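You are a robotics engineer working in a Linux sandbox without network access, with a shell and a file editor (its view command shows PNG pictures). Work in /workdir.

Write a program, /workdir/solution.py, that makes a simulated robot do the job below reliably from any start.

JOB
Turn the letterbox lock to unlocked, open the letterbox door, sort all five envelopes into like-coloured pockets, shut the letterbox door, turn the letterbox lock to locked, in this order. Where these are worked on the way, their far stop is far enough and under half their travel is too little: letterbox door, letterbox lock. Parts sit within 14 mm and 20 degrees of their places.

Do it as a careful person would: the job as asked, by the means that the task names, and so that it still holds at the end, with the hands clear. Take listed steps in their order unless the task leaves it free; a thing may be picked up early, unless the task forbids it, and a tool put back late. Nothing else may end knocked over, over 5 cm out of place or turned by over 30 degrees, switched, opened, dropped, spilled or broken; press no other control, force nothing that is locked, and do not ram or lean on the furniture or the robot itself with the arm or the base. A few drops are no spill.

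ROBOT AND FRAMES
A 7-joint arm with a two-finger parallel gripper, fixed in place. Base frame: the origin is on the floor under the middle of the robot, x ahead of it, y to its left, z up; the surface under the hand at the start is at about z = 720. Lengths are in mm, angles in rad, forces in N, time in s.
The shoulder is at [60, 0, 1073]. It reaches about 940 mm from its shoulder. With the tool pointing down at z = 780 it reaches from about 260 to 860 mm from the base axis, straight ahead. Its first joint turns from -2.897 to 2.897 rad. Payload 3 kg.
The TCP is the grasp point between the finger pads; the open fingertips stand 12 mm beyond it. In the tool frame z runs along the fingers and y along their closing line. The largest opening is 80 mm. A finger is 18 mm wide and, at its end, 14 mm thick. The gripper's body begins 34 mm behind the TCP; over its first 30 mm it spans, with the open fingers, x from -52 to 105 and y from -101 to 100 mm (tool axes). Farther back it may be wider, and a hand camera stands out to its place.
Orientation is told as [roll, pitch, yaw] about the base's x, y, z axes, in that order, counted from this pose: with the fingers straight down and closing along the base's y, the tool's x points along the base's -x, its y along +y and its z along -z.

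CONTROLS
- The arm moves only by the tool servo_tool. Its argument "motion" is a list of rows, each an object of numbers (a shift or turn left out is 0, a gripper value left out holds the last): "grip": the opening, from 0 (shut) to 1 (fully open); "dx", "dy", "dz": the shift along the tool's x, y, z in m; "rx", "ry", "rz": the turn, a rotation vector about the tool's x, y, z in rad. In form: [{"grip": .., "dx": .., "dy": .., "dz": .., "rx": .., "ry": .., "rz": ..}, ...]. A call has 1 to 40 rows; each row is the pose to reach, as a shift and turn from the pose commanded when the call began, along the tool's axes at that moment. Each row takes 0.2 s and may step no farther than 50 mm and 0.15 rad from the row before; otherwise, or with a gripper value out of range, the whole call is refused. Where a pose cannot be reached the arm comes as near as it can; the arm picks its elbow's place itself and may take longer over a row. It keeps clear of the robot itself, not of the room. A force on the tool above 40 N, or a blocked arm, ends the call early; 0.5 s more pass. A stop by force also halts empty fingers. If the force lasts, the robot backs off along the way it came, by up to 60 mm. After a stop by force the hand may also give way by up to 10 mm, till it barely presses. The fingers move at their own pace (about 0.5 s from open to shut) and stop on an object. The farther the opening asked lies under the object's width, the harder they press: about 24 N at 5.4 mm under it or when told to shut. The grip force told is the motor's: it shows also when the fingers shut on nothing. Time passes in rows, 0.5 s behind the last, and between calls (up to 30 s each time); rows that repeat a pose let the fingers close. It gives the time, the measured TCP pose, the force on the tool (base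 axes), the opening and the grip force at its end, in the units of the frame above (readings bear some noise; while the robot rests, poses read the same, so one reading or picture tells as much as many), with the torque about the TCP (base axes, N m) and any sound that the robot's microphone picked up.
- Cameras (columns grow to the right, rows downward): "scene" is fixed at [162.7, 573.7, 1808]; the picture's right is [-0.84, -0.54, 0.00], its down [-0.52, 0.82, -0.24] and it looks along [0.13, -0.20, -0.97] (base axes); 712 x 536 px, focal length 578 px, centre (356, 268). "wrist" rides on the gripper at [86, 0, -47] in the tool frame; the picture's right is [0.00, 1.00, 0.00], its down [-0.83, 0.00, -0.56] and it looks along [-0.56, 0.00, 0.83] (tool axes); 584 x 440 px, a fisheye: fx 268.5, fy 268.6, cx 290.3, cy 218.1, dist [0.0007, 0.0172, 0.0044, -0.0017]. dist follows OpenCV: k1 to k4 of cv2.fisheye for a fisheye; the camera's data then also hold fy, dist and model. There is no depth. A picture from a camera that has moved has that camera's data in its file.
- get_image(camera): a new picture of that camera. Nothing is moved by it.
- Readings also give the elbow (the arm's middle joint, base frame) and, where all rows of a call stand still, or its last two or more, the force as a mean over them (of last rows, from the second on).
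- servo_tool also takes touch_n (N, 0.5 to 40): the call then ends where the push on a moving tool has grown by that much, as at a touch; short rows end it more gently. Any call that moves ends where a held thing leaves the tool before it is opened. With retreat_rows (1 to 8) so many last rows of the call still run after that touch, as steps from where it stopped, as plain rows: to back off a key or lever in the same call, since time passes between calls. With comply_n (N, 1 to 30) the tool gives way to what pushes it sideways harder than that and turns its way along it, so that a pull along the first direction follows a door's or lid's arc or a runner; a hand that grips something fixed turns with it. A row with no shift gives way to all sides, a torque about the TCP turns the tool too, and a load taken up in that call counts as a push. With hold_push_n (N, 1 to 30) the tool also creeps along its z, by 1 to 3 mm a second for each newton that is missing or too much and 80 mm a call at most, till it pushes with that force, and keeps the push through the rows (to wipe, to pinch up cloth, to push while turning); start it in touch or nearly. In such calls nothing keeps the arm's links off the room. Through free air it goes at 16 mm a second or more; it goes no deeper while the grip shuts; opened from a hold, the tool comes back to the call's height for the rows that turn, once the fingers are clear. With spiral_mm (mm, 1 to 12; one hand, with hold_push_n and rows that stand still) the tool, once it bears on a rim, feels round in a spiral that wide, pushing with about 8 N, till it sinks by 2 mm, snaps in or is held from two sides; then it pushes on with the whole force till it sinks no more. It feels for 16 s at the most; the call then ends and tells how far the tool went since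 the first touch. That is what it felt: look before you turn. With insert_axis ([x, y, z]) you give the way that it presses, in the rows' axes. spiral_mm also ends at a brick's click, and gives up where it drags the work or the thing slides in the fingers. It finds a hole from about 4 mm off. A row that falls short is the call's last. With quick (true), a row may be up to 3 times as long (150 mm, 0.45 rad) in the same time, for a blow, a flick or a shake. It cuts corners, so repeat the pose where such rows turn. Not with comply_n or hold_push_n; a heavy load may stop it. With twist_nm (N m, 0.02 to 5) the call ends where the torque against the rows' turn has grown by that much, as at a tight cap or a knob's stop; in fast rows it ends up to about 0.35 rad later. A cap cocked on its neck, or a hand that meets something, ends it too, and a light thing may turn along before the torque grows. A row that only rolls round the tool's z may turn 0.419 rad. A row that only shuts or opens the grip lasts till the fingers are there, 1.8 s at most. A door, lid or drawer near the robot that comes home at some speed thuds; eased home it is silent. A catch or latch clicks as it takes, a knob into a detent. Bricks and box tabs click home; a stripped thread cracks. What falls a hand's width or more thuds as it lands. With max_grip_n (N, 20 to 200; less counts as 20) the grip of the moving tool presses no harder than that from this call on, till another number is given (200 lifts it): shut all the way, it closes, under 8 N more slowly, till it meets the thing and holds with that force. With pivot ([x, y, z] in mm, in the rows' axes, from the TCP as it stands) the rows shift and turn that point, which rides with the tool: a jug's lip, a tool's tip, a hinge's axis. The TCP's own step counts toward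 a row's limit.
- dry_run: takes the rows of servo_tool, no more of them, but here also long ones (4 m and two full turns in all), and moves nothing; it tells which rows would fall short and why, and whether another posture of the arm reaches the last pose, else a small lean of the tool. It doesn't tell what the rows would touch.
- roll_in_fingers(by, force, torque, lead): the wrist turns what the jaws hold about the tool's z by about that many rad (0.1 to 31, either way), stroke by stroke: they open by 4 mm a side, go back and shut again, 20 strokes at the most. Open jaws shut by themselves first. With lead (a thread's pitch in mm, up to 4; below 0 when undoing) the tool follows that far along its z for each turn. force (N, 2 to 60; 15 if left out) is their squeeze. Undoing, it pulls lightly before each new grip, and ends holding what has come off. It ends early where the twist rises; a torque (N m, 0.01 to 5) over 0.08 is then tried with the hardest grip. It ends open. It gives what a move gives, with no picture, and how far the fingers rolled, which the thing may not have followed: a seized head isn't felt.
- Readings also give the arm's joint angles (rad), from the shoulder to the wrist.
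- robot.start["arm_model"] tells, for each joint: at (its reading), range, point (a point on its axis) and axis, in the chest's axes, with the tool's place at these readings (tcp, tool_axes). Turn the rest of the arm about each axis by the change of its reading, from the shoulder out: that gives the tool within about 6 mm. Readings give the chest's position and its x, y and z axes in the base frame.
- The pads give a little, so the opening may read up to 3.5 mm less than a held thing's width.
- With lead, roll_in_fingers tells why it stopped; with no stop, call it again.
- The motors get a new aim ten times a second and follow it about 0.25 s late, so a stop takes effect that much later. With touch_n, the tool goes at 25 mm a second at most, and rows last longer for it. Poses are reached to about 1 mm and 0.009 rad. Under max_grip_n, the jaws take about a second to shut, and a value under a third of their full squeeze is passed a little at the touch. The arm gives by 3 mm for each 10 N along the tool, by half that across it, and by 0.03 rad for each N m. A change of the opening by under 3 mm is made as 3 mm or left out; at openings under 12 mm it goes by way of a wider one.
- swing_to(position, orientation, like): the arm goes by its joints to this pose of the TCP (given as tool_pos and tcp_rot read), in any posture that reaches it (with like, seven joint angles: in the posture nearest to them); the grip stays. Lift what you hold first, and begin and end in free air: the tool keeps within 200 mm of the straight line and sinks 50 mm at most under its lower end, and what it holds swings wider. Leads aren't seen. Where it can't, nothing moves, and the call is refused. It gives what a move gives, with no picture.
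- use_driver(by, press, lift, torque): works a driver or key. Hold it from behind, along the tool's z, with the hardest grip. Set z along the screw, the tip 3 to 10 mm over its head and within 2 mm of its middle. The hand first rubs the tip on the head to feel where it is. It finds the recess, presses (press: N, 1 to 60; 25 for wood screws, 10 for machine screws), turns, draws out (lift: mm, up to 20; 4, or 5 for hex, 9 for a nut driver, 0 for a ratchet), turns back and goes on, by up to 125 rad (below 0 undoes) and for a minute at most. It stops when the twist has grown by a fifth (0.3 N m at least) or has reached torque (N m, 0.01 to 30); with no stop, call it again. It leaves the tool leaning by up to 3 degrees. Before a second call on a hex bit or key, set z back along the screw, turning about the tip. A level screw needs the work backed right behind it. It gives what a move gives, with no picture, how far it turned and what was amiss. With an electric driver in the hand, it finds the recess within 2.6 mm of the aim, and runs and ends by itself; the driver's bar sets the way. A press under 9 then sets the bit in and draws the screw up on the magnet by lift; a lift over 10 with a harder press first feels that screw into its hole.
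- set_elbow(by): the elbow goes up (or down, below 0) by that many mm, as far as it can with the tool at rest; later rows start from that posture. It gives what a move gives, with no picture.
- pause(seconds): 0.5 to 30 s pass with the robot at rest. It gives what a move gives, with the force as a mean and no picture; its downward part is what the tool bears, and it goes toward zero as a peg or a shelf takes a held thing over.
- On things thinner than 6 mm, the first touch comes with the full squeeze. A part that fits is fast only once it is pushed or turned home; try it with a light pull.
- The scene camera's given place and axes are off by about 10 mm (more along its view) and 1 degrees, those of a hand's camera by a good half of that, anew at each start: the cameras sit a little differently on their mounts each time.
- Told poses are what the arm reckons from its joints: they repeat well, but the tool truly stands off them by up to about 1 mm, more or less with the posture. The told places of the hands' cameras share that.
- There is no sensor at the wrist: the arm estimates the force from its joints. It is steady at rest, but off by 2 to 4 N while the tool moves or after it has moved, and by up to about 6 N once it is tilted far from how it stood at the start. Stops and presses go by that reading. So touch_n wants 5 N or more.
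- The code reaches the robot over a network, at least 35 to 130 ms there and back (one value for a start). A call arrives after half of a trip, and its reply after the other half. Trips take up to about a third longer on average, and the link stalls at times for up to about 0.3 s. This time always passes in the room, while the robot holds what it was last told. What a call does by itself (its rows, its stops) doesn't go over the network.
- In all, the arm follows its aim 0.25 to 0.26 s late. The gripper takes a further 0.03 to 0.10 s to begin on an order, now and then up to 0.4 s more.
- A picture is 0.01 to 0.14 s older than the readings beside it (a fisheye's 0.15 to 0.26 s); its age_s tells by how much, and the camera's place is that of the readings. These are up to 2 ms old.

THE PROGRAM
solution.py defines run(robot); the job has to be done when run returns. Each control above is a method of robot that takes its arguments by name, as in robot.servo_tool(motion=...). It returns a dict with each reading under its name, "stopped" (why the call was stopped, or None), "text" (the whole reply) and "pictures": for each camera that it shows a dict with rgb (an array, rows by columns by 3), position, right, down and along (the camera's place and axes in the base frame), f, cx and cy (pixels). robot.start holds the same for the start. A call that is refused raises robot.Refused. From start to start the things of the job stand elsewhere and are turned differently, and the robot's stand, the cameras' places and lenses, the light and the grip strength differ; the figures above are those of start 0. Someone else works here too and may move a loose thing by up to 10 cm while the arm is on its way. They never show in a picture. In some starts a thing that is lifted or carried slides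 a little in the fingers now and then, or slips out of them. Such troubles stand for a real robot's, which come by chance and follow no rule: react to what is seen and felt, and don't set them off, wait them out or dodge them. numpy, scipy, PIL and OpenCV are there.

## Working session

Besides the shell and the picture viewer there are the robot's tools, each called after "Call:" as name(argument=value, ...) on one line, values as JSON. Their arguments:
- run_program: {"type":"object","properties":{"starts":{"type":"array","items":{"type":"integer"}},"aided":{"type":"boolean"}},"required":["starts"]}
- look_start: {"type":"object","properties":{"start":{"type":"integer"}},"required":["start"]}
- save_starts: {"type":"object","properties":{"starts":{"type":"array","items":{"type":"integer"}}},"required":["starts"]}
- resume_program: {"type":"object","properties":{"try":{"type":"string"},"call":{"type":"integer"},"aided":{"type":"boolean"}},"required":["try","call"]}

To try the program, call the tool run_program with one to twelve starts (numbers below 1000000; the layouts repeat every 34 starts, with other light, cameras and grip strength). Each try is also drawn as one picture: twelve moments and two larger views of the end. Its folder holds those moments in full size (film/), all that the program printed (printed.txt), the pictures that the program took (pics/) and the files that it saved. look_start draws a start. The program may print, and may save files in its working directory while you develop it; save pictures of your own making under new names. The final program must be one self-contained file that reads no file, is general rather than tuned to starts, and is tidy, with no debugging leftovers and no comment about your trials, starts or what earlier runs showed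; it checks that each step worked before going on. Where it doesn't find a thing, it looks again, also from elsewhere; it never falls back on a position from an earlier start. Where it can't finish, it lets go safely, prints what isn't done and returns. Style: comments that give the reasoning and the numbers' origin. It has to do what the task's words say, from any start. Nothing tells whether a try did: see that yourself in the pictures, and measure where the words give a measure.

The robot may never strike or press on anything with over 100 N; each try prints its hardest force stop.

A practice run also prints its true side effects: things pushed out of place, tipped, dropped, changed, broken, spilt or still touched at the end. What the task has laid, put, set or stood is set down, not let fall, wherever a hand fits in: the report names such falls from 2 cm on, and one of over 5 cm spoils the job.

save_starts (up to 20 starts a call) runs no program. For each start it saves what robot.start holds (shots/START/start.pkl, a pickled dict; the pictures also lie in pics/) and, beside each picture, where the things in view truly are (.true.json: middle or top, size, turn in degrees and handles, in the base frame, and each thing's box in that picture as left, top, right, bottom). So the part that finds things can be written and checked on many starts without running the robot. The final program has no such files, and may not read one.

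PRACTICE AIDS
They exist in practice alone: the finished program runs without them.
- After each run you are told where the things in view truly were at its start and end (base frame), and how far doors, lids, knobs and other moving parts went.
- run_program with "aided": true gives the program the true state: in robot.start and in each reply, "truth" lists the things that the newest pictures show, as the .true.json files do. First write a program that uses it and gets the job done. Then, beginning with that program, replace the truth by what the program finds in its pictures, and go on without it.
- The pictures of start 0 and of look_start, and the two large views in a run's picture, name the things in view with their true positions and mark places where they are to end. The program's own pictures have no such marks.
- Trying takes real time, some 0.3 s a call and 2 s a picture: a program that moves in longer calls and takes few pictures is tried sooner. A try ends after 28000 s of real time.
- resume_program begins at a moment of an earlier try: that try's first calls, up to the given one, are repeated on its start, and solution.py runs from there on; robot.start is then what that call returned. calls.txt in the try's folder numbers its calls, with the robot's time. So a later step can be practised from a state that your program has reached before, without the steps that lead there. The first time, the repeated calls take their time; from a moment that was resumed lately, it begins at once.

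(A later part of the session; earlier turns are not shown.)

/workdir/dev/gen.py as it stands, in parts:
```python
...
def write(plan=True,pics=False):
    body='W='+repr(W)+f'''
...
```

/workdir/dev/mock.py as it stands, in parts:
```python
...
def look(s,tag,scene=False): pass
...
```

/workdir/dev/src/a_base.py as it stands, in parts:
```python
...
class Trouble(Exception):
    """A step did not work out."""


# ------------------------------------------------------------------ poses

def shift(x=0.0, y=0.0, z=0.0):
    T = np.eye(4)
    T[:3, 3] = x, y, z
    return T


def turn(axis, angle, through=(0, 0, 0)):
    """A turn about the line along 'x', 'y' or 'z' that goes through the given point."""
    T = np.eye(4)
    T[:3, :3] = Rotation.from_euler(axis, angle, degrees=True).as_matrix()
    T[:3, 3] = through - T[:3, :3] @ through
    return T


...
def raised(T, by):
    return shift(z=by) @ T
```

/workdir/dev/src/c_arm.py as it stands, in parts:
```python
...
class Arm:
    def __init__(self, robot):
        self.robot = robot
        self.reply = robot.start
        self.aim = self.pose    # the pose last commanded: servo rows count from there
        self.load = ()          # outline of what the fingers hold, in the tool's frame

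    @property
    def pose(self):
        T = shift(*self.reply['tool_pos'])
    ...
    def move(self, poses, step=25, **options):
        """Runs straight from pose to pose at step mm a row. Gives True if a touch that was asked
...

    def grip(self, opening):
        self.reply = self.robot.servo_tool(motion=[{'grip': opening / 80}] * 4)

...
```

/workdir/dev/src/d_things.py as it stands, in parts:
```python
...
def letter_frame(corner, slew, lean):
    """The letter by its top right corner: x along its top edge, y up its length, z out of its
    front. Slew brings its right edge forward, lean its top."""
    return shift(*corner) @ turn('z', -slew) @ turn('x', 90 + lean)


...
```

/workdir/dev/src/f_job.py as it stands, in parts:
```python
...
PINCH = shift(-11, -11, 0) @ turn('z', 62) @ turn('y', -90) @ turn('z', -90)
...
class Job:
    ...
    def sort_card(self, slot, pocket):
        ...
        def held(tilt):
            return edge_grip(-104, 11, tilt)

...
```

```bash
cd /workdir/dev/src; cat d_things.py f_job.py z_aided.py; cat ../build.sh
```

```text
# ------------------------------------------------------------------ the things, as measured

# Letterbox: x to the right, y inward, z up from the middle of its foot.
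HINGE = (-86.0, -44.7, 0.0)
DOOR_STOP = 112.0
KEY = (59.0, -62.5, 143.0)     # middle of the key's bow, a disc of 23 x 6 that lies level when locked
KEY_PLAY = 13.0                # the lock follows the key this much later

# Rack: x along the pockets, y from the lowest pocket to the highest.
POCKET_Y = -54.0 + 32 * np.arange(5)
POCKET_RIM = 72.0 + 10 * np.arange(5)
POCKET_LENGTH, POCKET_DEPTH = 244.0, 60.0

# Stand: x along the envelopes, y the way they lean.
SLOT_Y = -48.0 + 32 * np.arange(4)
STAND_TOP = 36.0
CARD = (220.0, 110.0)          # the envelopes in the stand
CARD_TOP, CARD_LEAN = 116.0, 5.0
LETTER = (120.0, 230.0)        # the envelope in the letterbox


def door_frame(angle):
    """Takes a point of the shut door to where it is with the door this far open."""
    return turn('z', -angle, HINGE)


def letter_frame(corner, slew, lean):
    """The letter by its top right corner: x along its top edge, y up its length, z out of its
    front. Slew brings its right edge forward, lean its top."""
    return shift(*corner) @ turn('z', -slew) @ turn('x', 90 + lean)


def outline(x0, x1, y0, y1, step=25):
    corners = np.array([(x0, y0, 0), (x1, y0, 0), (x1, y1, 0), (x0, y1, 0)], float)
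    return np.vstack([np.linspace(a, b, int(np.linalg.norm(b - a) / step) + 1, endpoint=False)
                      for a, b in zip(corners, np.roll(corners, -1, 0))])


# ------------------------------------------------------------------ the job

GRIP_DEPTH = 8.0
SLANTS = (45, 51, 38, 56, 32)
AJAR = 30.0
TILTS = (20, 0, 35, 48)


def edge_grip(along, depth, tilt):
    return shift(along, 0, -depth) @ turn('y', -tilt) @ turn('x', 180)


def envelope_outline(size, held):
    return carry(inv(held) @ turn('x', 90), outline(-size[0] / 2, size[0] / 2, -size[1], 0))


SLIDE = [((73.3, -17.3, 99.0), -26, 38, -98), ((48.1, -15.8, 99.4), -22, 42, -85),
         ((31.8, -15.6, 102.0), -16, 47, -75), ((18.6, -16.0, 107.1), -8, 51, -66)]
HOOK = [((21.9, -9.3, 99.4), -2, 52, -63), ((14.7, -9.9, 99.7), 4, 52, -60)]
PULL = [((13.5, -33.0, 104.1), 6, 43, -59), ((13.1, -55.3, 103.4), 10, 36, -57),
        ((2.7, -63.9, 103.9), 16, 36, -49), ((-8.4, -73.1, 104.5), 23, 36, -40),
        ((-10.6, -82.9, 104.0), 28, 36, -34), ((-8.5, -89.5, 101.3), 32, 36, -33)]
UNHOOK = [((14.6, -116.6, 121.0), 34, 36, -33), ((46.3, -163.5, 162.2), 34, 36, -33)]
PINCH = shift(-11, -11, 0) @ turn('z', 62) @ turn('y', -90) @ turn('z', -90)
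WITHDRAW = [((14, -11, 2), 30, 44), ((26, -22, 4), 26, 37), ((34, -36, 8), 20, 32),
            ((40, -55, 12), 12, 30), ((40, -80, 12), 6, 30), ((40, -105, 30), 6, 32)]


class Job:
    def __init__(self, robot):
        self.arm = Arm(robot)
        self.eyes = Eyes(robot, self.arm)
        self.box = self.rack = self.stand = None
        self.door = 0.0
        self.in_stand = {}
        self.filled = {}

    def obstacles(self, worked=''):
        def near(name, part):
            return part if name in worked else NONE

        box, door = self.box, self.box @ door_frame(self.door)
        out = [block(shift(), (-2000, -2000, 0), (2000, 2000, TABLE + (0 if worked else 50)), FINGERS if worked else NONE),
               block(box, (-108, -50, 0), (108, 50, 292), near('box', FLANGE)),
               block(self.rack, (-128, -86, 0), (128, 86, 10), near('rack', FINGERS)),
               block(self.stand, (-118, -58, 0), (118, 58, STAND_TOP), near('stand', FINGERS))]
        if 'door' not in worked:
            out += [block(door, (-92, -50, 14), (92, -39, 278), near('box', FLANGE)),
                    block(door, (-92, -50, 245), (92, -24, 278), near('box', FLANGE)),
                    block(door, (47, -74, 100), (71, -20, 155), near('box', FLANGE))]
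        for i, (y, rim) in enumerate(zip(POCKET_Y, POCKET_RIM)):
            out.append(block(self.rack, (-124, y - 10, 0), (124, y + 10, rim), near('rack', FINGERS)))
            if i in self.filled:
                height, lean = self.filled[i]
                out.append(block(self.rack @ shift(0, y, rim - 30) @ turn('x', -11 * np.sign(lean)),
                                 (-115, -4, 0), (115, 4, height - 30), near('rack', FINGERS)))
        for edge in self.in_stand.values():
            out.append(block(edge, (-111, -3, -CARD[1]), (111, 3, 0), near('stand', FINGERS)))
        return out

    def enter(self, paths, worked='', enough=9):
        """Goes to the start of the best of these paths and gives its index."""
        _, i, q = self.arm.choose(paths, self.obstacles(worked), enough)
        if q is None:
            raise Trouble('out of reach')
        self.arm.travel(q, self.obstacles())
        return i

    # -------------------------------------------------------------- key and door

    def key_grip(self, slant, angle):
        stand_off = 69 + 0.8 * max(0, slant - 51)
        return turn('y', angle, KEY) @ hand((KEY[0], -stand_off, KEY[2]), -slant, 0, -90)

    def turn_key(self, start, end):
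        def stroke(slant, start, stop):
            turning = [self.key_grip(slant, a) for a in np.linspace(start, stop, 18)]
            return [self.box @ T for T in [drawn_back(turning[0], 70)] + turning + [drawn_back(turning[-1], 45)]]

        while start != end:
            stops = (end, 45) if abs(end - start) > 80 else (end,)
            options = [(slant, start, stop) for stop in stops for slant in SLANTS]
            self.arm.grip(80)
            option = options[self.enter([stroke(*o) for o in options], 'box', 3.3)]
            print('key', option)
            self.look('key')
            self.work_key(stroke(*option))
            start = option[2]
            self.look('keyleft')

    def work_key(self, path):
        self.arm.grip(24)
        self.arm.move(path[1:2], 8)
        self.arm.grip(0)
        self.note('gripped')
        self.arm.move(path[2:-1], 5)
        self.note('turned')
        self.arm.grip(24)
        self.arm.move(path[-1:], 8)

    def pull_door(self):
        def stroke(slant):
            arc = [door_frame(a) @ self.key_grip(slant, 90) for a in np.linspace(self.door, AJAR, 8)]
            return [self.box @ T for T in [drawn_back(arc[0], 70)] + arc + [drawn_back(arc[-1], 45)]]

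        self.arm.grip(80)
        slant = SLANTS[self.enter([stroke(s) for s in SLANTS], 'box', 3.3)]
        self.look('pull')
        self.work_key(stroke(slant))
        self.door = AJAR
        self.look('pulled')

    def push_door(self, target):
        opening = target > self.door
        # The finger's edge that touches the door, and how far behind the door it comes down.
        edge, side, lead = ((70, -36, 256), -27, -9) if opening else ((70, -50, 278), -59, 9)

        def stroke(flip, tilt):
            def at(angle):
                return (door_frame(angle) @ turn('x', -tilt * np.clip((angle - 20) / 70, 0, 1), edge)
                        @ shift(70, side, 268) @ turn('z', 90 + flip) @ turn('x', 180))

            arc = [at(a) for a in np.linspace(self.door + lead, target, 24)]
            off = at(target + lead / 2)
            return [self.box @ T for T in [drawn_back(arc[0], 70)] + arc + [off, drawn_back(off, 70)]]

        options = [(flip, tilt) for tilt in (0, 10, 20) for flip in (0, 180)]
        self.arm.grip(0)
        option = options[self.enter([stroke(*o) for o in options], 'box door', 3.6)]
        print('push', option)
        path = stroke(*option)
        self.arm.move(path[1:2], 12)
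        self.arm.move(path[2:-4], 8)
        self.arm.move(path[-4:-1], 3)
        self.arm.move(path[-1:], 20)
        self.door = target
        self.look('pushed')

    def view_door(self):
        self.arm.grip(80)
        for n, (position, yaw, pitch, roll) in enumerate((
                ((0, -170, 250), 0, 55, 0), ((90, -150, 240), 35, 52, 0), ((-90, -150, 240), -35, 52, 0),
                ((20, -170, 250), -20, 45, -75), ((-20, -170, 250), 20, 45, 75), ((0, -200, 270), 0, 38, 180))):
            try:
                self.enter([[self.box @ hand(position, yaw, pitch, roll)]])
            except Trouble as e:
                print('view', n, e)
                continue
            self.look('door%d' % n)

    # -------------------------------------------------------------- envelopes from the stand

    def way_into(self, pocket, size, held, flip, lean, short=0):
        """Tool poses that put an envelope into a pocket, one lower corner before the other."""
        length, height = size

        def at(forward, sunk, dip):
            foot = shift(0, POCKET_Y[pocket] - max(sunk, 0) * np.tan(np.radians(lean)) / 2, POCKET_RIM[pocket] - sunk)
            foot = foot @ shift(y=max(-sunk - 30, 0) * np.tan(np.radians(lean)))
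            return (self.rack @ foot @ turn('x', -lean) @ turn('z', flip) @ shift(forward)
                    @ turn('y', dip, (-length / 2, 0, 0)) @ shift(z=height) @ held)

        ahead = min((POCKET_LENGTH - length) / 2, 9)
        down = at(-short / 8, POCKET_DEPTH + 2 - short, np.degrees(short / length))
        return [at(-10, -110, 6), at(-10, -36, 6), at(-10, -9, 6), at(ahead, -9, 6), at(ahead, 8, 6),
                at(0, 16, 0), down, drawn_back(down, 110)]

    def best_way_into(self, pocket, size, grips, least=2.2):
        """The merit, the grip and the further arguments of way_into that suit the arm best."""
        best = (0, None, None)
        for short in (0, 16, 32):
            ways = [(flip, self.side * lean, short) for lean in (7, 10, 12.5) for flip in (0, 180)]
            for n, held in enumerate(grips):
                paths = [self.way_into(pocket, size, held, *way) for way in ways]
                merit, i, _ = self.arm.choose(paths, self.obstacles('rack'), 3.4)
                if merit - short / 40 > best[0]:
                    best = (merit - short / 40, n, ways[i])
                if merit > 3.4:
                    break
            if best[0] > least:
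                break
        return best

    def choose_side(self, pocket):
        filled, merits = self.filled, []
        for self.side in (-1, 1):
            self.filled = {p: (CARD[1], self.side) for p in range(5) if p != pocket}
            merits.append(self.best_way_into(pocket, LETTER[::-1], [edge_grip(-104, 11, t) for t in TILTS])[0])
            if merits[0] > 2.6:
                break
        self.filled, self.side = filled, (-1, 1)[np.argmax(merits)]
        print('order', (merits + [0])[:2] + [self.side])

    def place(self, pocket, size, held):
        arm = self.arm
        option = self.best_way_into(pocket, size, [held])[2]
        if option is None:
            raise Trouble('out of reach')
        self.enter([self.way_into(pocket, size, held, *option)], 'rack')
        print('place', option)
        self.look('rack%d' % pocket)
        path = self.way_into(pocket, size, held, *option)
        arm.move(path[1:2], 15)
        self.look('rim%d' % pocket)
        if arm.move(path[2:6], 4, touch_n=7):
            print('EARLY TOUCH')
        touched = arm.move(path[6:7], 4, touch_n=7)
        print('touched', touched, (arm.pose[:3, 3] - path[6][:3, 3]).round(1), arm.reply['wrist_force'])
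        self.note('in')
        arm.grip(10)
        arm.load = ()
        arm.move([drawn_back(arm.aim, 30)], 8)
        arm.move(path[7:], 25)
        self.filled[pocket] = size[1], option[1]
        self.look('placed%d' % pocket)

    def sort_card(self, slot, pocket):
        arm = self.arm

        def taking(flip, along):
            T = self.in_stand[slot] @ turn('z', flip) @ edge_grip(along, GRIP_DEPTH, 0)
            return [drawn_back(T, 140), T, drawn_back(T, 150)]

        best = (0, None)
        for along in (0, -45, 45, -85, 85):
            held = edge_grip(along, GRIP_DEPTH, 0)
            merit = min(arm.choose([taking(0, along), taking(180, along)], self.obstacles('stand'), 3.6)[0],
                        self.best_way_into(pocket, CARD, [held])[0]) - abs(along) / 200
            if merit > best[0]:
                best = (merit, along)
            if merit > 3.0:
                break
        if best[1] is None:
            raise Trouble('out of reach')
        along = best[1]
        held = edge_grip(along, GRIP_DEPTH, 0)
        print('along', best)
        arm.grip(14)
        flip = 180 * self.enter([taking(0, along), taking(180, along)], 'stand')
        self.look('stand%d' % slot)
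        path = taking(flip, along)
        arm.move([drawn_back(path[1], 30)], 20)
        if arm.move(path[1:2], 5, touch_n=8):
            print('TOUCH at pick')
        arm.grip(0)
        self.note('gripped')
        arm.move([drawn_back(path[1], 40)], 8)
        arm.move(path[2:], 20)
        del self.in_stand[slot]
        arm.load = envelope_outline(CARD, held)
        self.look('lifted%d' % slot)
        self.place(pocket, CARD, held)

    # -------------------------------------------------------------- the letter

    def hook_path(self):
        slide, hook, pull, unhook = ([hand(*row) for row in rows] for rows in (SLIDE, HOOK, PULL, UNHOOK))
        way_in = [shift(-8) @ drawn_back(slide[0], 130), shift(-6) @ drawn_back(slide[0], 16),
                  drawn_back(slide[0], 12)]
        return [self.box @ T for T in way_in + slide + hook + pull + unhook]

    def tip_letter(self):
        arm = self.arm
        slide, hook, pull, unhook = ([hand(*row) for row in rows] for rows in (SLIDE, HOOK, PULL, UNHOOK))
        way_in = [shift(-8) @ drawn_back(slide[0], 130), shift(-6) @ drawn_back(slide[0], 16),
                  drawn_back(slide[0], 12)]
        arm.grip(80)
        self.enter([[self.box @ hand((10, -170, 240), 0, 50, 0)]])
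        self.look('open')
        self.enter([[self.box @ T for T in way_in + slide + hook + pull + unhook]], 'box')
        self.look('prehook')
        for part, step in ((way_in[:2], 10), (way_in[2:] + slide[:1], 4), (slide[1:], 4), (hook, 4), (pull, 8),
                           (unhook[:1], 5), (unhook[1:], 10)):
            arm.move([self.box @ T for T in part], step)
            self.note('hook')
        self.look('tipped')

    def take_letter(self):
        arm = self.arm

        def strokes(end):
            corner, slew, lean = self.letter
            at = letter_frame(corner, slew, lean + 30) @ shift(z=-2) @ PINCH
            out = [shift(*at[:3, 3] + by) @ letter_frame((0, 0, 0), s, l) @ shift(11, 11, 0) @ PINCH
                   for by, s, l in WITHDRAW + [(end, 6, 32)]]
            way_in = [shift(5, -15) @ drawn_back(at, 80), drawn_back(at, 35), at]
            return [self.box @ T for T in way_in], [self.box @ T for T in out]

        arm.grip(80)
        ends = ((80, -140, 130), (120, -135, 150), (60, -140, 60))
        end = ends[self.enter([sum(strokes(end), []) for end in ends], 'box', 3.3)]
        self.look('prepinch')
        way_in, out = strokes(end)
        arm.grip(40)
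        arm.move(way_in[:2], 10)
        arm.move(way_in[2:], 4)
        arm.grip(14)
        arm.grip(0)
        self.note('pinched')
        arm.move(out[:5], 6)
        arm.move(out[5:], 15)
        arm.load = carry(inv(PINCH), outline(-120, 0, -230, 0))
        self.look('taken')

    def steepen_grip(self, pocket):
        arm = self.arm
        size = LETTER[::-1]

        def held(tilt):
            return edge_grip(-104, 11, tilt)

        def stroke(spot, yaw, tilt):
            def at(u):
                corner = spot @ turn('z', yaw) @ shift(-5 * u, 0, 3 * u)
                dip = 12 * (1 - u)
                return corner @ turn('y', dip) @ shift(-size[0] / 2, 0, size[1]) @ held(62 + (tilt - 62) * u)

            turning = [at(u) for u in np.linspace(0, 1, 8)]
            return [raised(turning[0], 130)] + turning + [raised(turning[-1], 130)]

        load, arm.load = arm.load, ()
        merits, n, _ = self.best_way_into(pocket, size, [held(t) for t in TILTS])
        if n is None:
            raise Trouble('out of reach')
        tilt = TILTS[n]
        options = [(self.stand @ turn('z', yaw) @ shift(30, 0, STAND_TOP), 0) for yaw in (20, 160, -20, -160, 50, 130, -50, -130)]
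        _, i, q = arm.choose([stroke(*o, tilt) for o in options], self.obstacles('table'), 3.6)
        arm.load = load
        if q is None:
            raise Trouble('out of reach')
        print('steepen', i, tilt, round(merits, 1))
        arm.travel(q, self.obstacles())
        path = stroke(*options[i], tilt)
        self.look('presteep')
        arm.move([raised(path[1], 25)], 15)
        arm.move(path[1:2], 5)
        self.note('down')
        arm.move(path[2:-1], 5)
        self.note('pivoted')
        arm.move(path[-1:], 12)
        arm.load = envelope_outline(size, held(tilt))
        self.look('steep')
        self.place(pocket, size, held(tilt))

    def run(self):
        arm = self.arm
        arm.move([raised(arm.pose, max(0, 1150 - arm.pose[2, 3]))])
        self.look('survey', True)
        self.view_door()
        self.turn_key(0, 90 + KEY_PLAY)
        self.pull_door()
        self.push_door(DOOR_STOP + 1)
        self.door = DOOR_STOP
        self.choose_side(0)
        for slot, pocket in ((2, 1), (0, 2), (3, 3), (1, 4)):
            self.sort_card(slot, pocket)
        self.tip_letter()
        self.take_letter()
        self.steepen_grip(0)
        self.push_door(-0.5)
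        self.door = 0
        self.turn_key(90, -KEY_PLAY)


import pickle
class Eyes:
    def __init__(s, robot, arm): s.robot=robot; s.arm=arm; s.truth={}; s.n=0
def _upd(s, r):
    tr=r.get('truth')
    if tr:
        for t in (tr['things'] if isinstance(tr,dict) else tr): s.eyes.truth[t['name']]=t
def _note(s, tag):
    _upd(s,s.arm.reply);t=s.eyes.truth;b=t.get('letterbox',{});o=''
    if 'brown envelope' in t and s.box is not None:
        e=t['brown envelope'];o=f"{carry(inv(s.box),e['centre']).round(1)} y{e['yaw']-yaw_of(s.box):.0f} t{e['tilt']} {e['foot_top_z']}"
    print(tag,'t',s.arm.reply['time_s'],'op',s.arm.opening,s.arm.reply['grasp_force'],'box',b.get('centre'),b.get('yaw'),b.get('tilt'),'door',t.get('letterbox door',{}).get('now'),'lock',t.get('letterbox lock',{}).get('now'),'env',o,s.arm.reply.get('sound',''),flush=True)
def _look(s, tag, scene=False):
    e=s.eyes;ps={}
    for cam in (('scene','wrist') if scene else ('wrist',)):
        r=e.robot.get_image(camera=cam);ps[cam]=dict(r['pictures'][cam]);_upd(s,r)
    if tag=='survey': _upd(s,e.robot.start)
    t=e.truth
    for cam,p in ps.items():
        p.update(T=s.arm.pose,q=s.arm.joints,opening=s.arm.opening,truth=dict(t));im=p.pop('rgb');n=f'v{e.n:02d}_{tag}_{cam}'
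        cv2.imwrite(n+'.png',im[...,::-1]);pickle.dump(p,open(n+'.pkl','wb'))
    e.n+=1
    if 'letterbox' in t: b=t['letterbox'];s.box=on_table(*b['centre'][:2],b['yaw'])
    else:
        d=t['letterbox door'];pv=np.array(d['pivot'][:2]);h=np.array(d['handles'][0][:2]);a=np.degrees(np.arctan2(*(h-pv)[::-1])-np.arctan2(-62.6+44.7,145))
        s.box=on_table(*pv,a)@shift(86,44.7)
    b=t['sorting rack'];s.rack=on_table(*b['centre'][:2],b['yaw'])
    names=('purple','teal','red','orange')
    if s.stand is None:
        E=np.array([t[c+' envelope']['centre'][:2] for c in names]);s.stand=on_table(*E.mean(0),t['red envelope']['yaw'])@shift(0,-2);s.in_stand=dict.fromkeys(range(4))
    if 'letter stand' in t: b=t['letter stand'];s.stand=on_table(*b['centre'][:2],b['yaw'])
    for i in s.in_stand:
        b=t[names[i]+' envelope'];s.in_stand[i]=shift(*b['centre'])@turn('z',b['yaw'])@turn('x',-5)@shift(z=55)
    if 'brown envelope' in t:
        b=t['brown envelope'];c=carry(inv(s.box),b['centre']);lean=b['tilt']-90
        ph=(yaw_of(s.box)+90-b['yaw']+180)%360-180
        s.letter=(c+carry(letter_frame((0,0,0),32,lean),(60,115,0)),32,lean)
    s.note(tag)
Job.note=_note;Job.look=_look
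def run(robot):
    j=Job(robot)
    if len(j.arm.reply.get('truth') or [])==0: print('no truth')
    try: j.run()
    except Trouble as e:
        import traceback;traceback.print_exc(file=__import__('sys').stdout)
#!/bin/bash
cd /workdir/dev/src; cat "$@" > /workdir/solution.py
```

```bash
cd /workdir/dev; cat u2.py vis.py mock.py; cat s17.py | head -60; ls ../runs | tail -12; ls ../runs/023_start7 | head -100; df -h /workdir | tail -1
```

```text
exec(open('/workdir/dev/p1.py').read().rsplit("if __name__",1)[0])
import glob,pickle
np.set_printoptions(precision=1,suppress=True)
for d in sys.argv[1:]:
  for f in sorted(glob.glob(f'/workdir/runs/{d}/v*_wrist.pkl')):
    tag=f.split('_')[-2]
    if tag in('taken','presteep','steep','rack0','rim0'):
        p=pickle.load(open(f,'rb'));e=p['truth']['brown envelope'];c=carry(inv(p['T']),e['centre'])
        print(d,tag,c,'dist',np.hypot(c[0],c[2]).round(1),'ang',np.degrees(np.arctan2(c[0],c[2])).round(1),e['foot_top_z'],e['yaw'],e['tilt'],p['T'][:3,3])
print(carry(inv(PINCH),(-60,-115,0)),carry(inv(edge_grip(-104,11,0)),(0,0,-60)))
exec(open('/workdir/dev/xlib.py').read())
from scipy.optimize import least_squares
from mont import mont
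np.set_printoptions(precision=2,suppress=True,linewidth=200)
L=lambda f:pickle.load(open(f,'rb'))
def camT(p,cal=None):
    C=T_(np.c_[p['right'],p['down'],p['along']],p['position'])
    return C if cal is None else C@T_(Rot.from_rotvec(cal[3:6]).as_matrix(),cal[:3])
def proj(p,P,cal=None):
    C=camT(p,cal);v=(P-C[:3,3])@C[:3,:3]
    if 'dist' not in p: return np.stack([p['f']*v[...,0]/v[...,2]+p['cx'],p['f']*v[...,1]/v[...,2]+p['cy']],-1)
    r=np.hypot(v[...,0],v[...,1])+1e-9;t=np.arctan2(r,v[...,2]);k=p['dist'];t2=t*t
    s=t*(1+t2*(k[0]+t2*(k[1]+t2*(k[2]+t2*k[3]))))/r
    return np.stack([p['f']*v[...,0]*s+p['cx'],p['fy']*v[...,1]*s+p['cy']],-1)
def ray(p,uv,cal=None):
    uv=np.asarray(uv,float);x=(uv[...,0]-p['cx'])/p['f'];y=(uv[...,1]-p['cy'])/p.get('fy',p['f']);C=camT(p,cal)
    if 'dist' not in p: v=np.stack([x,y,np.ones_like(x)],-1)
    else:
        r=np.hypot(x,y)+1e-12;t=r.copy();k=p['dist']
        for _ in range(8): t2=t*t;t=r/(1+t2*(k[0]+t2*(k[1]+t2*(k[2]+t2*k[3]))))
        v=np.stack([x/r*np.sin(t),y/r*np.sin(t),np.cos(t)],-1)
    v=v/np.linalg.norm(v,axis=-1,keepdims=True);return C[:3,3],v@C[:3,:3].T
def ap(T,P): return np.asarray(P,float)@T[:3,:3].T+T[:3,3]
def rect(p,F,ur,vr,res,cal=None):
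    # plane z=0 of F ; image row 0 = v max
    u=np.arange(ur[0],ur[1],res);v=np.arange(vr[1],vr[0],-res);U,V=np.meshgrid(u,v)
    uv=proj(p,ap(F,np.stack([U,V,0*U],-1)),cal).astype(np.float32)
    return cv2.remap(p['rgb'][...,::-1],uv[...,0],uv[...,1],cv2.INTER_CUBIC)
def grid(im,ur,vr,res,step=10,gain=1):
    im=np.clip(im.astype(float)*gain,0,255).astype(np.uint8);o=im.copy()
    for u in range(int(np.ceil(ur[0]/step))*step,int(ur[1]),step):
        c=int(round((u-ur[0])/res));cv2.line(o,(c,0),(c,9999),(0,255,255) if u%(5*step)==0 else (255,255,0),1)
        if u%(2*step)==0: cv2.putText(im,str(u),(c-8,im.shape[0]-3),0,0.35,(0,0,255),1);cv2.putText(o,str(u),(c-8,im.shape[0]-3),0,0.35,(0,0,255),1)
    for v in range(int(np.ceil(vr[0]/step))*step,int(vr[1]),step):
        r=int(round((vr[1]-v)/res));cv2.line(o,(0,r),(9999,r),(0,255,255) if v%(5*step)==0 else (255,255,0),1)
        if v%(2*step)==0: cv2.putText(im,str(v),(0,r+4),0,0.35,(0,0,255),1);cv2.putText(o,str(v),(0,r+4),0,0.35,(0,0,255),1)
    return cv2.addWeighted(im,0.75,o,0.25,0)
def rg(p,F,ur,vr,res,cal=None,gain=1,step=10): return grid(rect(p,F,ur,vr,res,cal),ur,vr,res,step,gain)
XZ=lambda y:T_(np.c_[[1,0,0],[0,0,1],[0,-1,0]],[0,y,0])
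YZ=lambda x:T_(np.c_[[0,1,0],[0,0,1],[1,0,0]],[x,0,0])
XY=lambda z:T_(p=[0,0,z])
exec(open('/workdir/dev/p2.py').read().rsplit("if __name__",1)[0])
import time,builtins
class Mock:
    class Refused(Exception): pass
    def __init__(s): s.q=np.array([.9,-.2,0,2.3,0,1.05,.9]);s.start=s.rep();s.swings=0
    def rep(s):
        T=link_frames(s.q)[0,8];return {'tool_pos':T[:3,3],'tcp_rot':Rotation.from_matrix(T[:3,:3]@TOOL_AT_REST).as_euler('xyz'),'joint angles':s.q,'stopped':None,'opening':1,'wrist_force':0}
    def servo_tool(s,motion,**k):
        T0=link_frames(s.q)[0,8]
        for r in motion:
            T=T0@twist([*(1000*r.get(a,0) for a in('dx','dy','dz')),*(np.degrees(r.get(a,0)) for a in('rx','ry','rz'))]);q,_=solve_joints(T,s.q[None],10,0.0)
            if not len(q): break
            s.q=q[0]
        return s.rep()
    def swing_to(s,position,orientation,like): s.q=np.array(like);s.swings+=1;return s.rep()
class Eyes:
    def __init__(s,*a): pass
OUT=[]
def look(s,tag,scene=False): pass
Job.look=look;Job.note=lambda *a:0
_en=Job.enter
def en(s,paths,worked='',enough=9):
    i=_en(s,paths,worked,enough);path=paths[i];Q=[s.arm.joints]
    for T in subdivide(path,30,6): Q.append(solve_joints(T,Q[-1][None],8,0.04)[0][0])
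    Q=np.array(Q);OUT.append(f'{sys._getframe(1).f_code.co_name[:6]}{i}:{clearance(Q,s.obstacles(worked),s.arm.load).min():.0f}/{np.minimum(Q-LOWER,UPPER-Q).min():.2f}');return i
Job.enter=en
LAST=[]
_ch=Arm.choose
def ch(s,paths,ob,enough):
    LAST.append((paths,ob,s.joints,s.load));return _ch(s,paths,ob,enough)
Arm.choose=ch
import os
for s in map(int,sys.argv[1:]):
    r=Mock();j=job(s);j.arm=Arm(r);j.door=0;j.filled={};j.letter=(np.array([0,-91,222.]),32,18)
    j.in_stand={i:j.stand@shift(0,SLOT_Y[i]+7,116)@turn('x',-5) for i in range(4)};OUT.clear();t=time.time()
    print=lambda *a:OUT.append('A%d'%a[1][1]) if a[0]=='along' and a[1][1] else (OUT.append(str(np.round(a[1:],1).tolist()) if a[0]!='view' else 'view') if a[0] in('view','steepen','order') or a[0]=='place' and (a[1][2] or abs(a[1][1])>7) else 0)
    try: j.run()
    except Trouble as e:
        import traceback;OUT.append('FAIL '+str(e)+' '+' '.join(f.name for f in traceback.extract_tb(e.__traceback__)))
    if os.environ.get('X') and OUT[-1].startswith('FAIL'):
        for paths,ob,now,load in LAST[-int(os.environ['X']):]:
            for p in paths: builtins.print('   ',p[0][:3,3].round(),explain(p,ob,now,load))
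            builtins.print()
    builtins.print(s,f'{time.time()-t:.0f}s',r.swings,*[o for o in OUT if not o.startswith(('view_d','sort_c','push_d0','push_d1','place0','place1','pull_d','tip_le','turn_k0','take_l')) or float(o.split(':')[1].split('/')[0])<10 or float(o.split('/')[1])<.1],flush=True)
exec(open('/workdir/dev/geo2.py').read())
G={}
for f in 'a_base b_plan c_arm d_things f_job'.split(): exec(open(f'/workdir/dev/src/{f}.py').read(),G)
sh,tu,lf=G['shift'],G['turn'],G['letter_frame']
E=lf((0,-91,222),32,18)
def touch2(T,g):
    # gaps between straight letter and hand parts
    P=ap(E,np.array([(x,y,0) for x in np.linspace(-120,0,61) for y in np.linspace(-100,0,51)]));Q=ap(np.linalg.inv(T),P)
    return hsdf(Q,BODY).min().round(1),fsdf(Q,g,1).min().round(1),fsdf(Q,g,-1).min().round(1)

for dy,dn in ((0,0),(-7,5),(-7,7),(-9,8)):
    T=E@sh(0,dy,dn)@tu('x',30)@sh(z=-2)@G['PINCH']
    print(dy,dn,T[:3,3].round(),who(T,14,1),who(T,54,2),touch2(T,54),touch2(T,60))
015_start32
016_start32
017_start32
018_start32
019_start32
020_start32
021_start0
022_start0
023_start0
023_start7
023_start9
024_start0
calls.txt
film
film.png
pics
printed.txt
solution.py
v00_survey_scene.pkl
v00_survey_scene.png
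v00_survey_wrist.pkl
v00_survey_wrist.png
v01_door0_wrist.pkl
v01_door0_wrist.png
v02_door1_wrist.pkl
v02_door1_wrist.png
v03_door2_wrist.pkl
v03_door2_wrist.png
v04_door3_wrist.pkl
v04_door3_wrist.png
v05_door4_wrist.pkl
v05_door4_wrist.png
v06_door5_wrist.pkl
v06_door5_wrist.png
v07_key_wrist.pkl
v07_key_wrist.png
v08_keyleft_wrist.pkl
v08_keyleft_wrist.png
v09_pull_wrist.pkl
v09_pull_wrist.png
v10_pulled_wrist.pkl
v10_pulled_wrist.png
v11_pushed_wrist.pkl
v11_pushed_wrist.png
v12_stand2_wrist.pkl
v12_stand2_wrist.png
v13_lifted2_wrist.pkl
v13_lifted2_wrist.png
v14_rack1_wrist.pkl
v14_rack1_wrist.png
v15_rim1_wrist.pkl
v15_rim1_wrist.png
v16_placed1_wrist.pkl
v16_placed1_wrist.png
v17_stand0_wrist.pkl
v17_stand0_wrist.png
v18_lifted0_wrist.pkl
v18_lifted0_wrist.png
v19_rack2_wrist.pkl
v19_rack2_wrist.png
v20_rim2_wrist.pkl
v20_rim2_wrist.png
v21_placed2_wrist.pkl
v21_placed2_wrist.png
v22_stand3_wrist.pkl
v22_stand3_wrist.png
v23_lifted3_wrist.pkl
v23_lifted3_wrist.png
v24_rack3_wrist.pkl
v24_rack3_wrist.png
v25_rim3_wrist.pkl
v25_rim3_wrist.png
v26_placed3_wrist.pkl
v26_placed3_wrist.png
v27_stand1_wrist.pkl
v27_stand1_wrist.png
v28_lifted1_wrist.pkl
v28_lifted1_wrist.png
v29_rack4_wrist.pkl
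v29_rack4_wrist.png
v30_rim4_wrist.pkl
v30_rim4_wrist.png
v31_placed4_wrist.pkl
v31_placed4_wrist.png
v32_open_wrist.pkl
v32_open_wrist.png
v33_prehook_wrist.pkl
v33_prehook_wrist.png
v34_tipped_wrist.pkl
v34_tipped_wrist.png
v35_prepinch_wrist.pkl
v35_prepinch_wrist.png
v36_taken_wrist.pkl
v36_taken_wrist.png
v37_presteep_wrist.pkl
v37_presteep_wrist.png
v38_steep_wrist.pkl
v38_steep_wrist.png
v39_rack0_wrist.pkl
v39_rack0_wrist.png
v40_rim0_wrist.pkl
v40_rim0_wrist.png
v41_placed0_wrist.pkl
v41_placed0_wrist.png
v42_pushed_wrist.pkl
v42_pushed_wrist.png
v43_key_wrist.pkl
v43_key_wrist.png
v44_keyleft_wrist.pkl
v44_keyleft_wrist.png
v45_key_wrist.pkl
v45_key_wrist.png
/dev/vda        252G  2.0G   80G   3% /
```

```bash
cd /workdir/dev; python - <<'E'
import re
f='src/f_job.py';s=open(f).read()
s=s.replace("at = letter_frame(corner, slew, lean + 30) @ shift(z=-2) @ PINCH","at = letter_frame(corner, slew, lean) @ shift(0, -7, 7) @ turn('x', 30) @ shift(z=-2) @ PINCH")
s=s.replace("        arm.grip(40)\n        arm.move(way_in[:2], 10)","        arm.grip(50)\n        arm.move(way_in[:2], 10)")
s=s.replace("""            self.sort_card(slot, pocket)
""","""            for _ in range(3):
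                try:
                    self.sort_card(slot, pocket)
                    break
                except Slipped:
                    print('SLIPPED card', slot)
                    arm.load = ()
                    arm.move([raised(arm.pose, 100)])
                    self.look('slipped', True)
                    print([(k, v['centre'], v['tilt'], v['yaw']) for k, v in self.eyes.truth.items() if 'envel' in k])
                    if slot not in self.in_stand:
                        break
""")
open(f,'w').write(s)
f='src/a_base.py';s=open(f).read()
s=s.replace('''    """A step did not work out."""
''','''    """A step did not work out."""


class Slipped(Trouble):
    """The fingers have lost what they held."""
''')
open(f,'w').write(s)
f='src/c_arm.py';s=open(f).read()
s=s.replace("""                self.aim = self.pose
                if self.reply['stopped'] and 'touch_n' in options:
                    return True
                raise Trouble('the arm stopped short: %s' % (self.reply['stopped'] or 'out of reach'))
""","""                if self.halted() and 'touch_n' in options:
                    return True
                raise Trouble('the arm stopped short: %s' % (self.reply['stopped'] or 'out of reach'))
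""")
s=s.replace("""    def grip(self, opening):""","""    def halted(self):
        \"\"\"Takes stock after a call that did not get there. Gives the robot's reason, if any.\"\"\"
        self.aim = self.pose
        if 'left the tool' in (self.reply['stopped'] or ''):
            raise Slipped('the fingers lost their hold')
        return self.reply['stopped']

    def grip(self, opening):""")
s=s.replace("""            self.aim = self.pose
            raise Trouble('the arm stopped short: %s' % self.reply['stopped'])
""","""            raise Trouble('the arm stopped short: %s' % self.halted())
""")
open(f,'w').write(s)
E
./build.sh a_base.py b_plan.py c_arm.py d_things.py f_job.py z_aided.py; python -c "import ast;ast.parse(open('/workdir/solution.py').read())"
```

```text
(no output)
```

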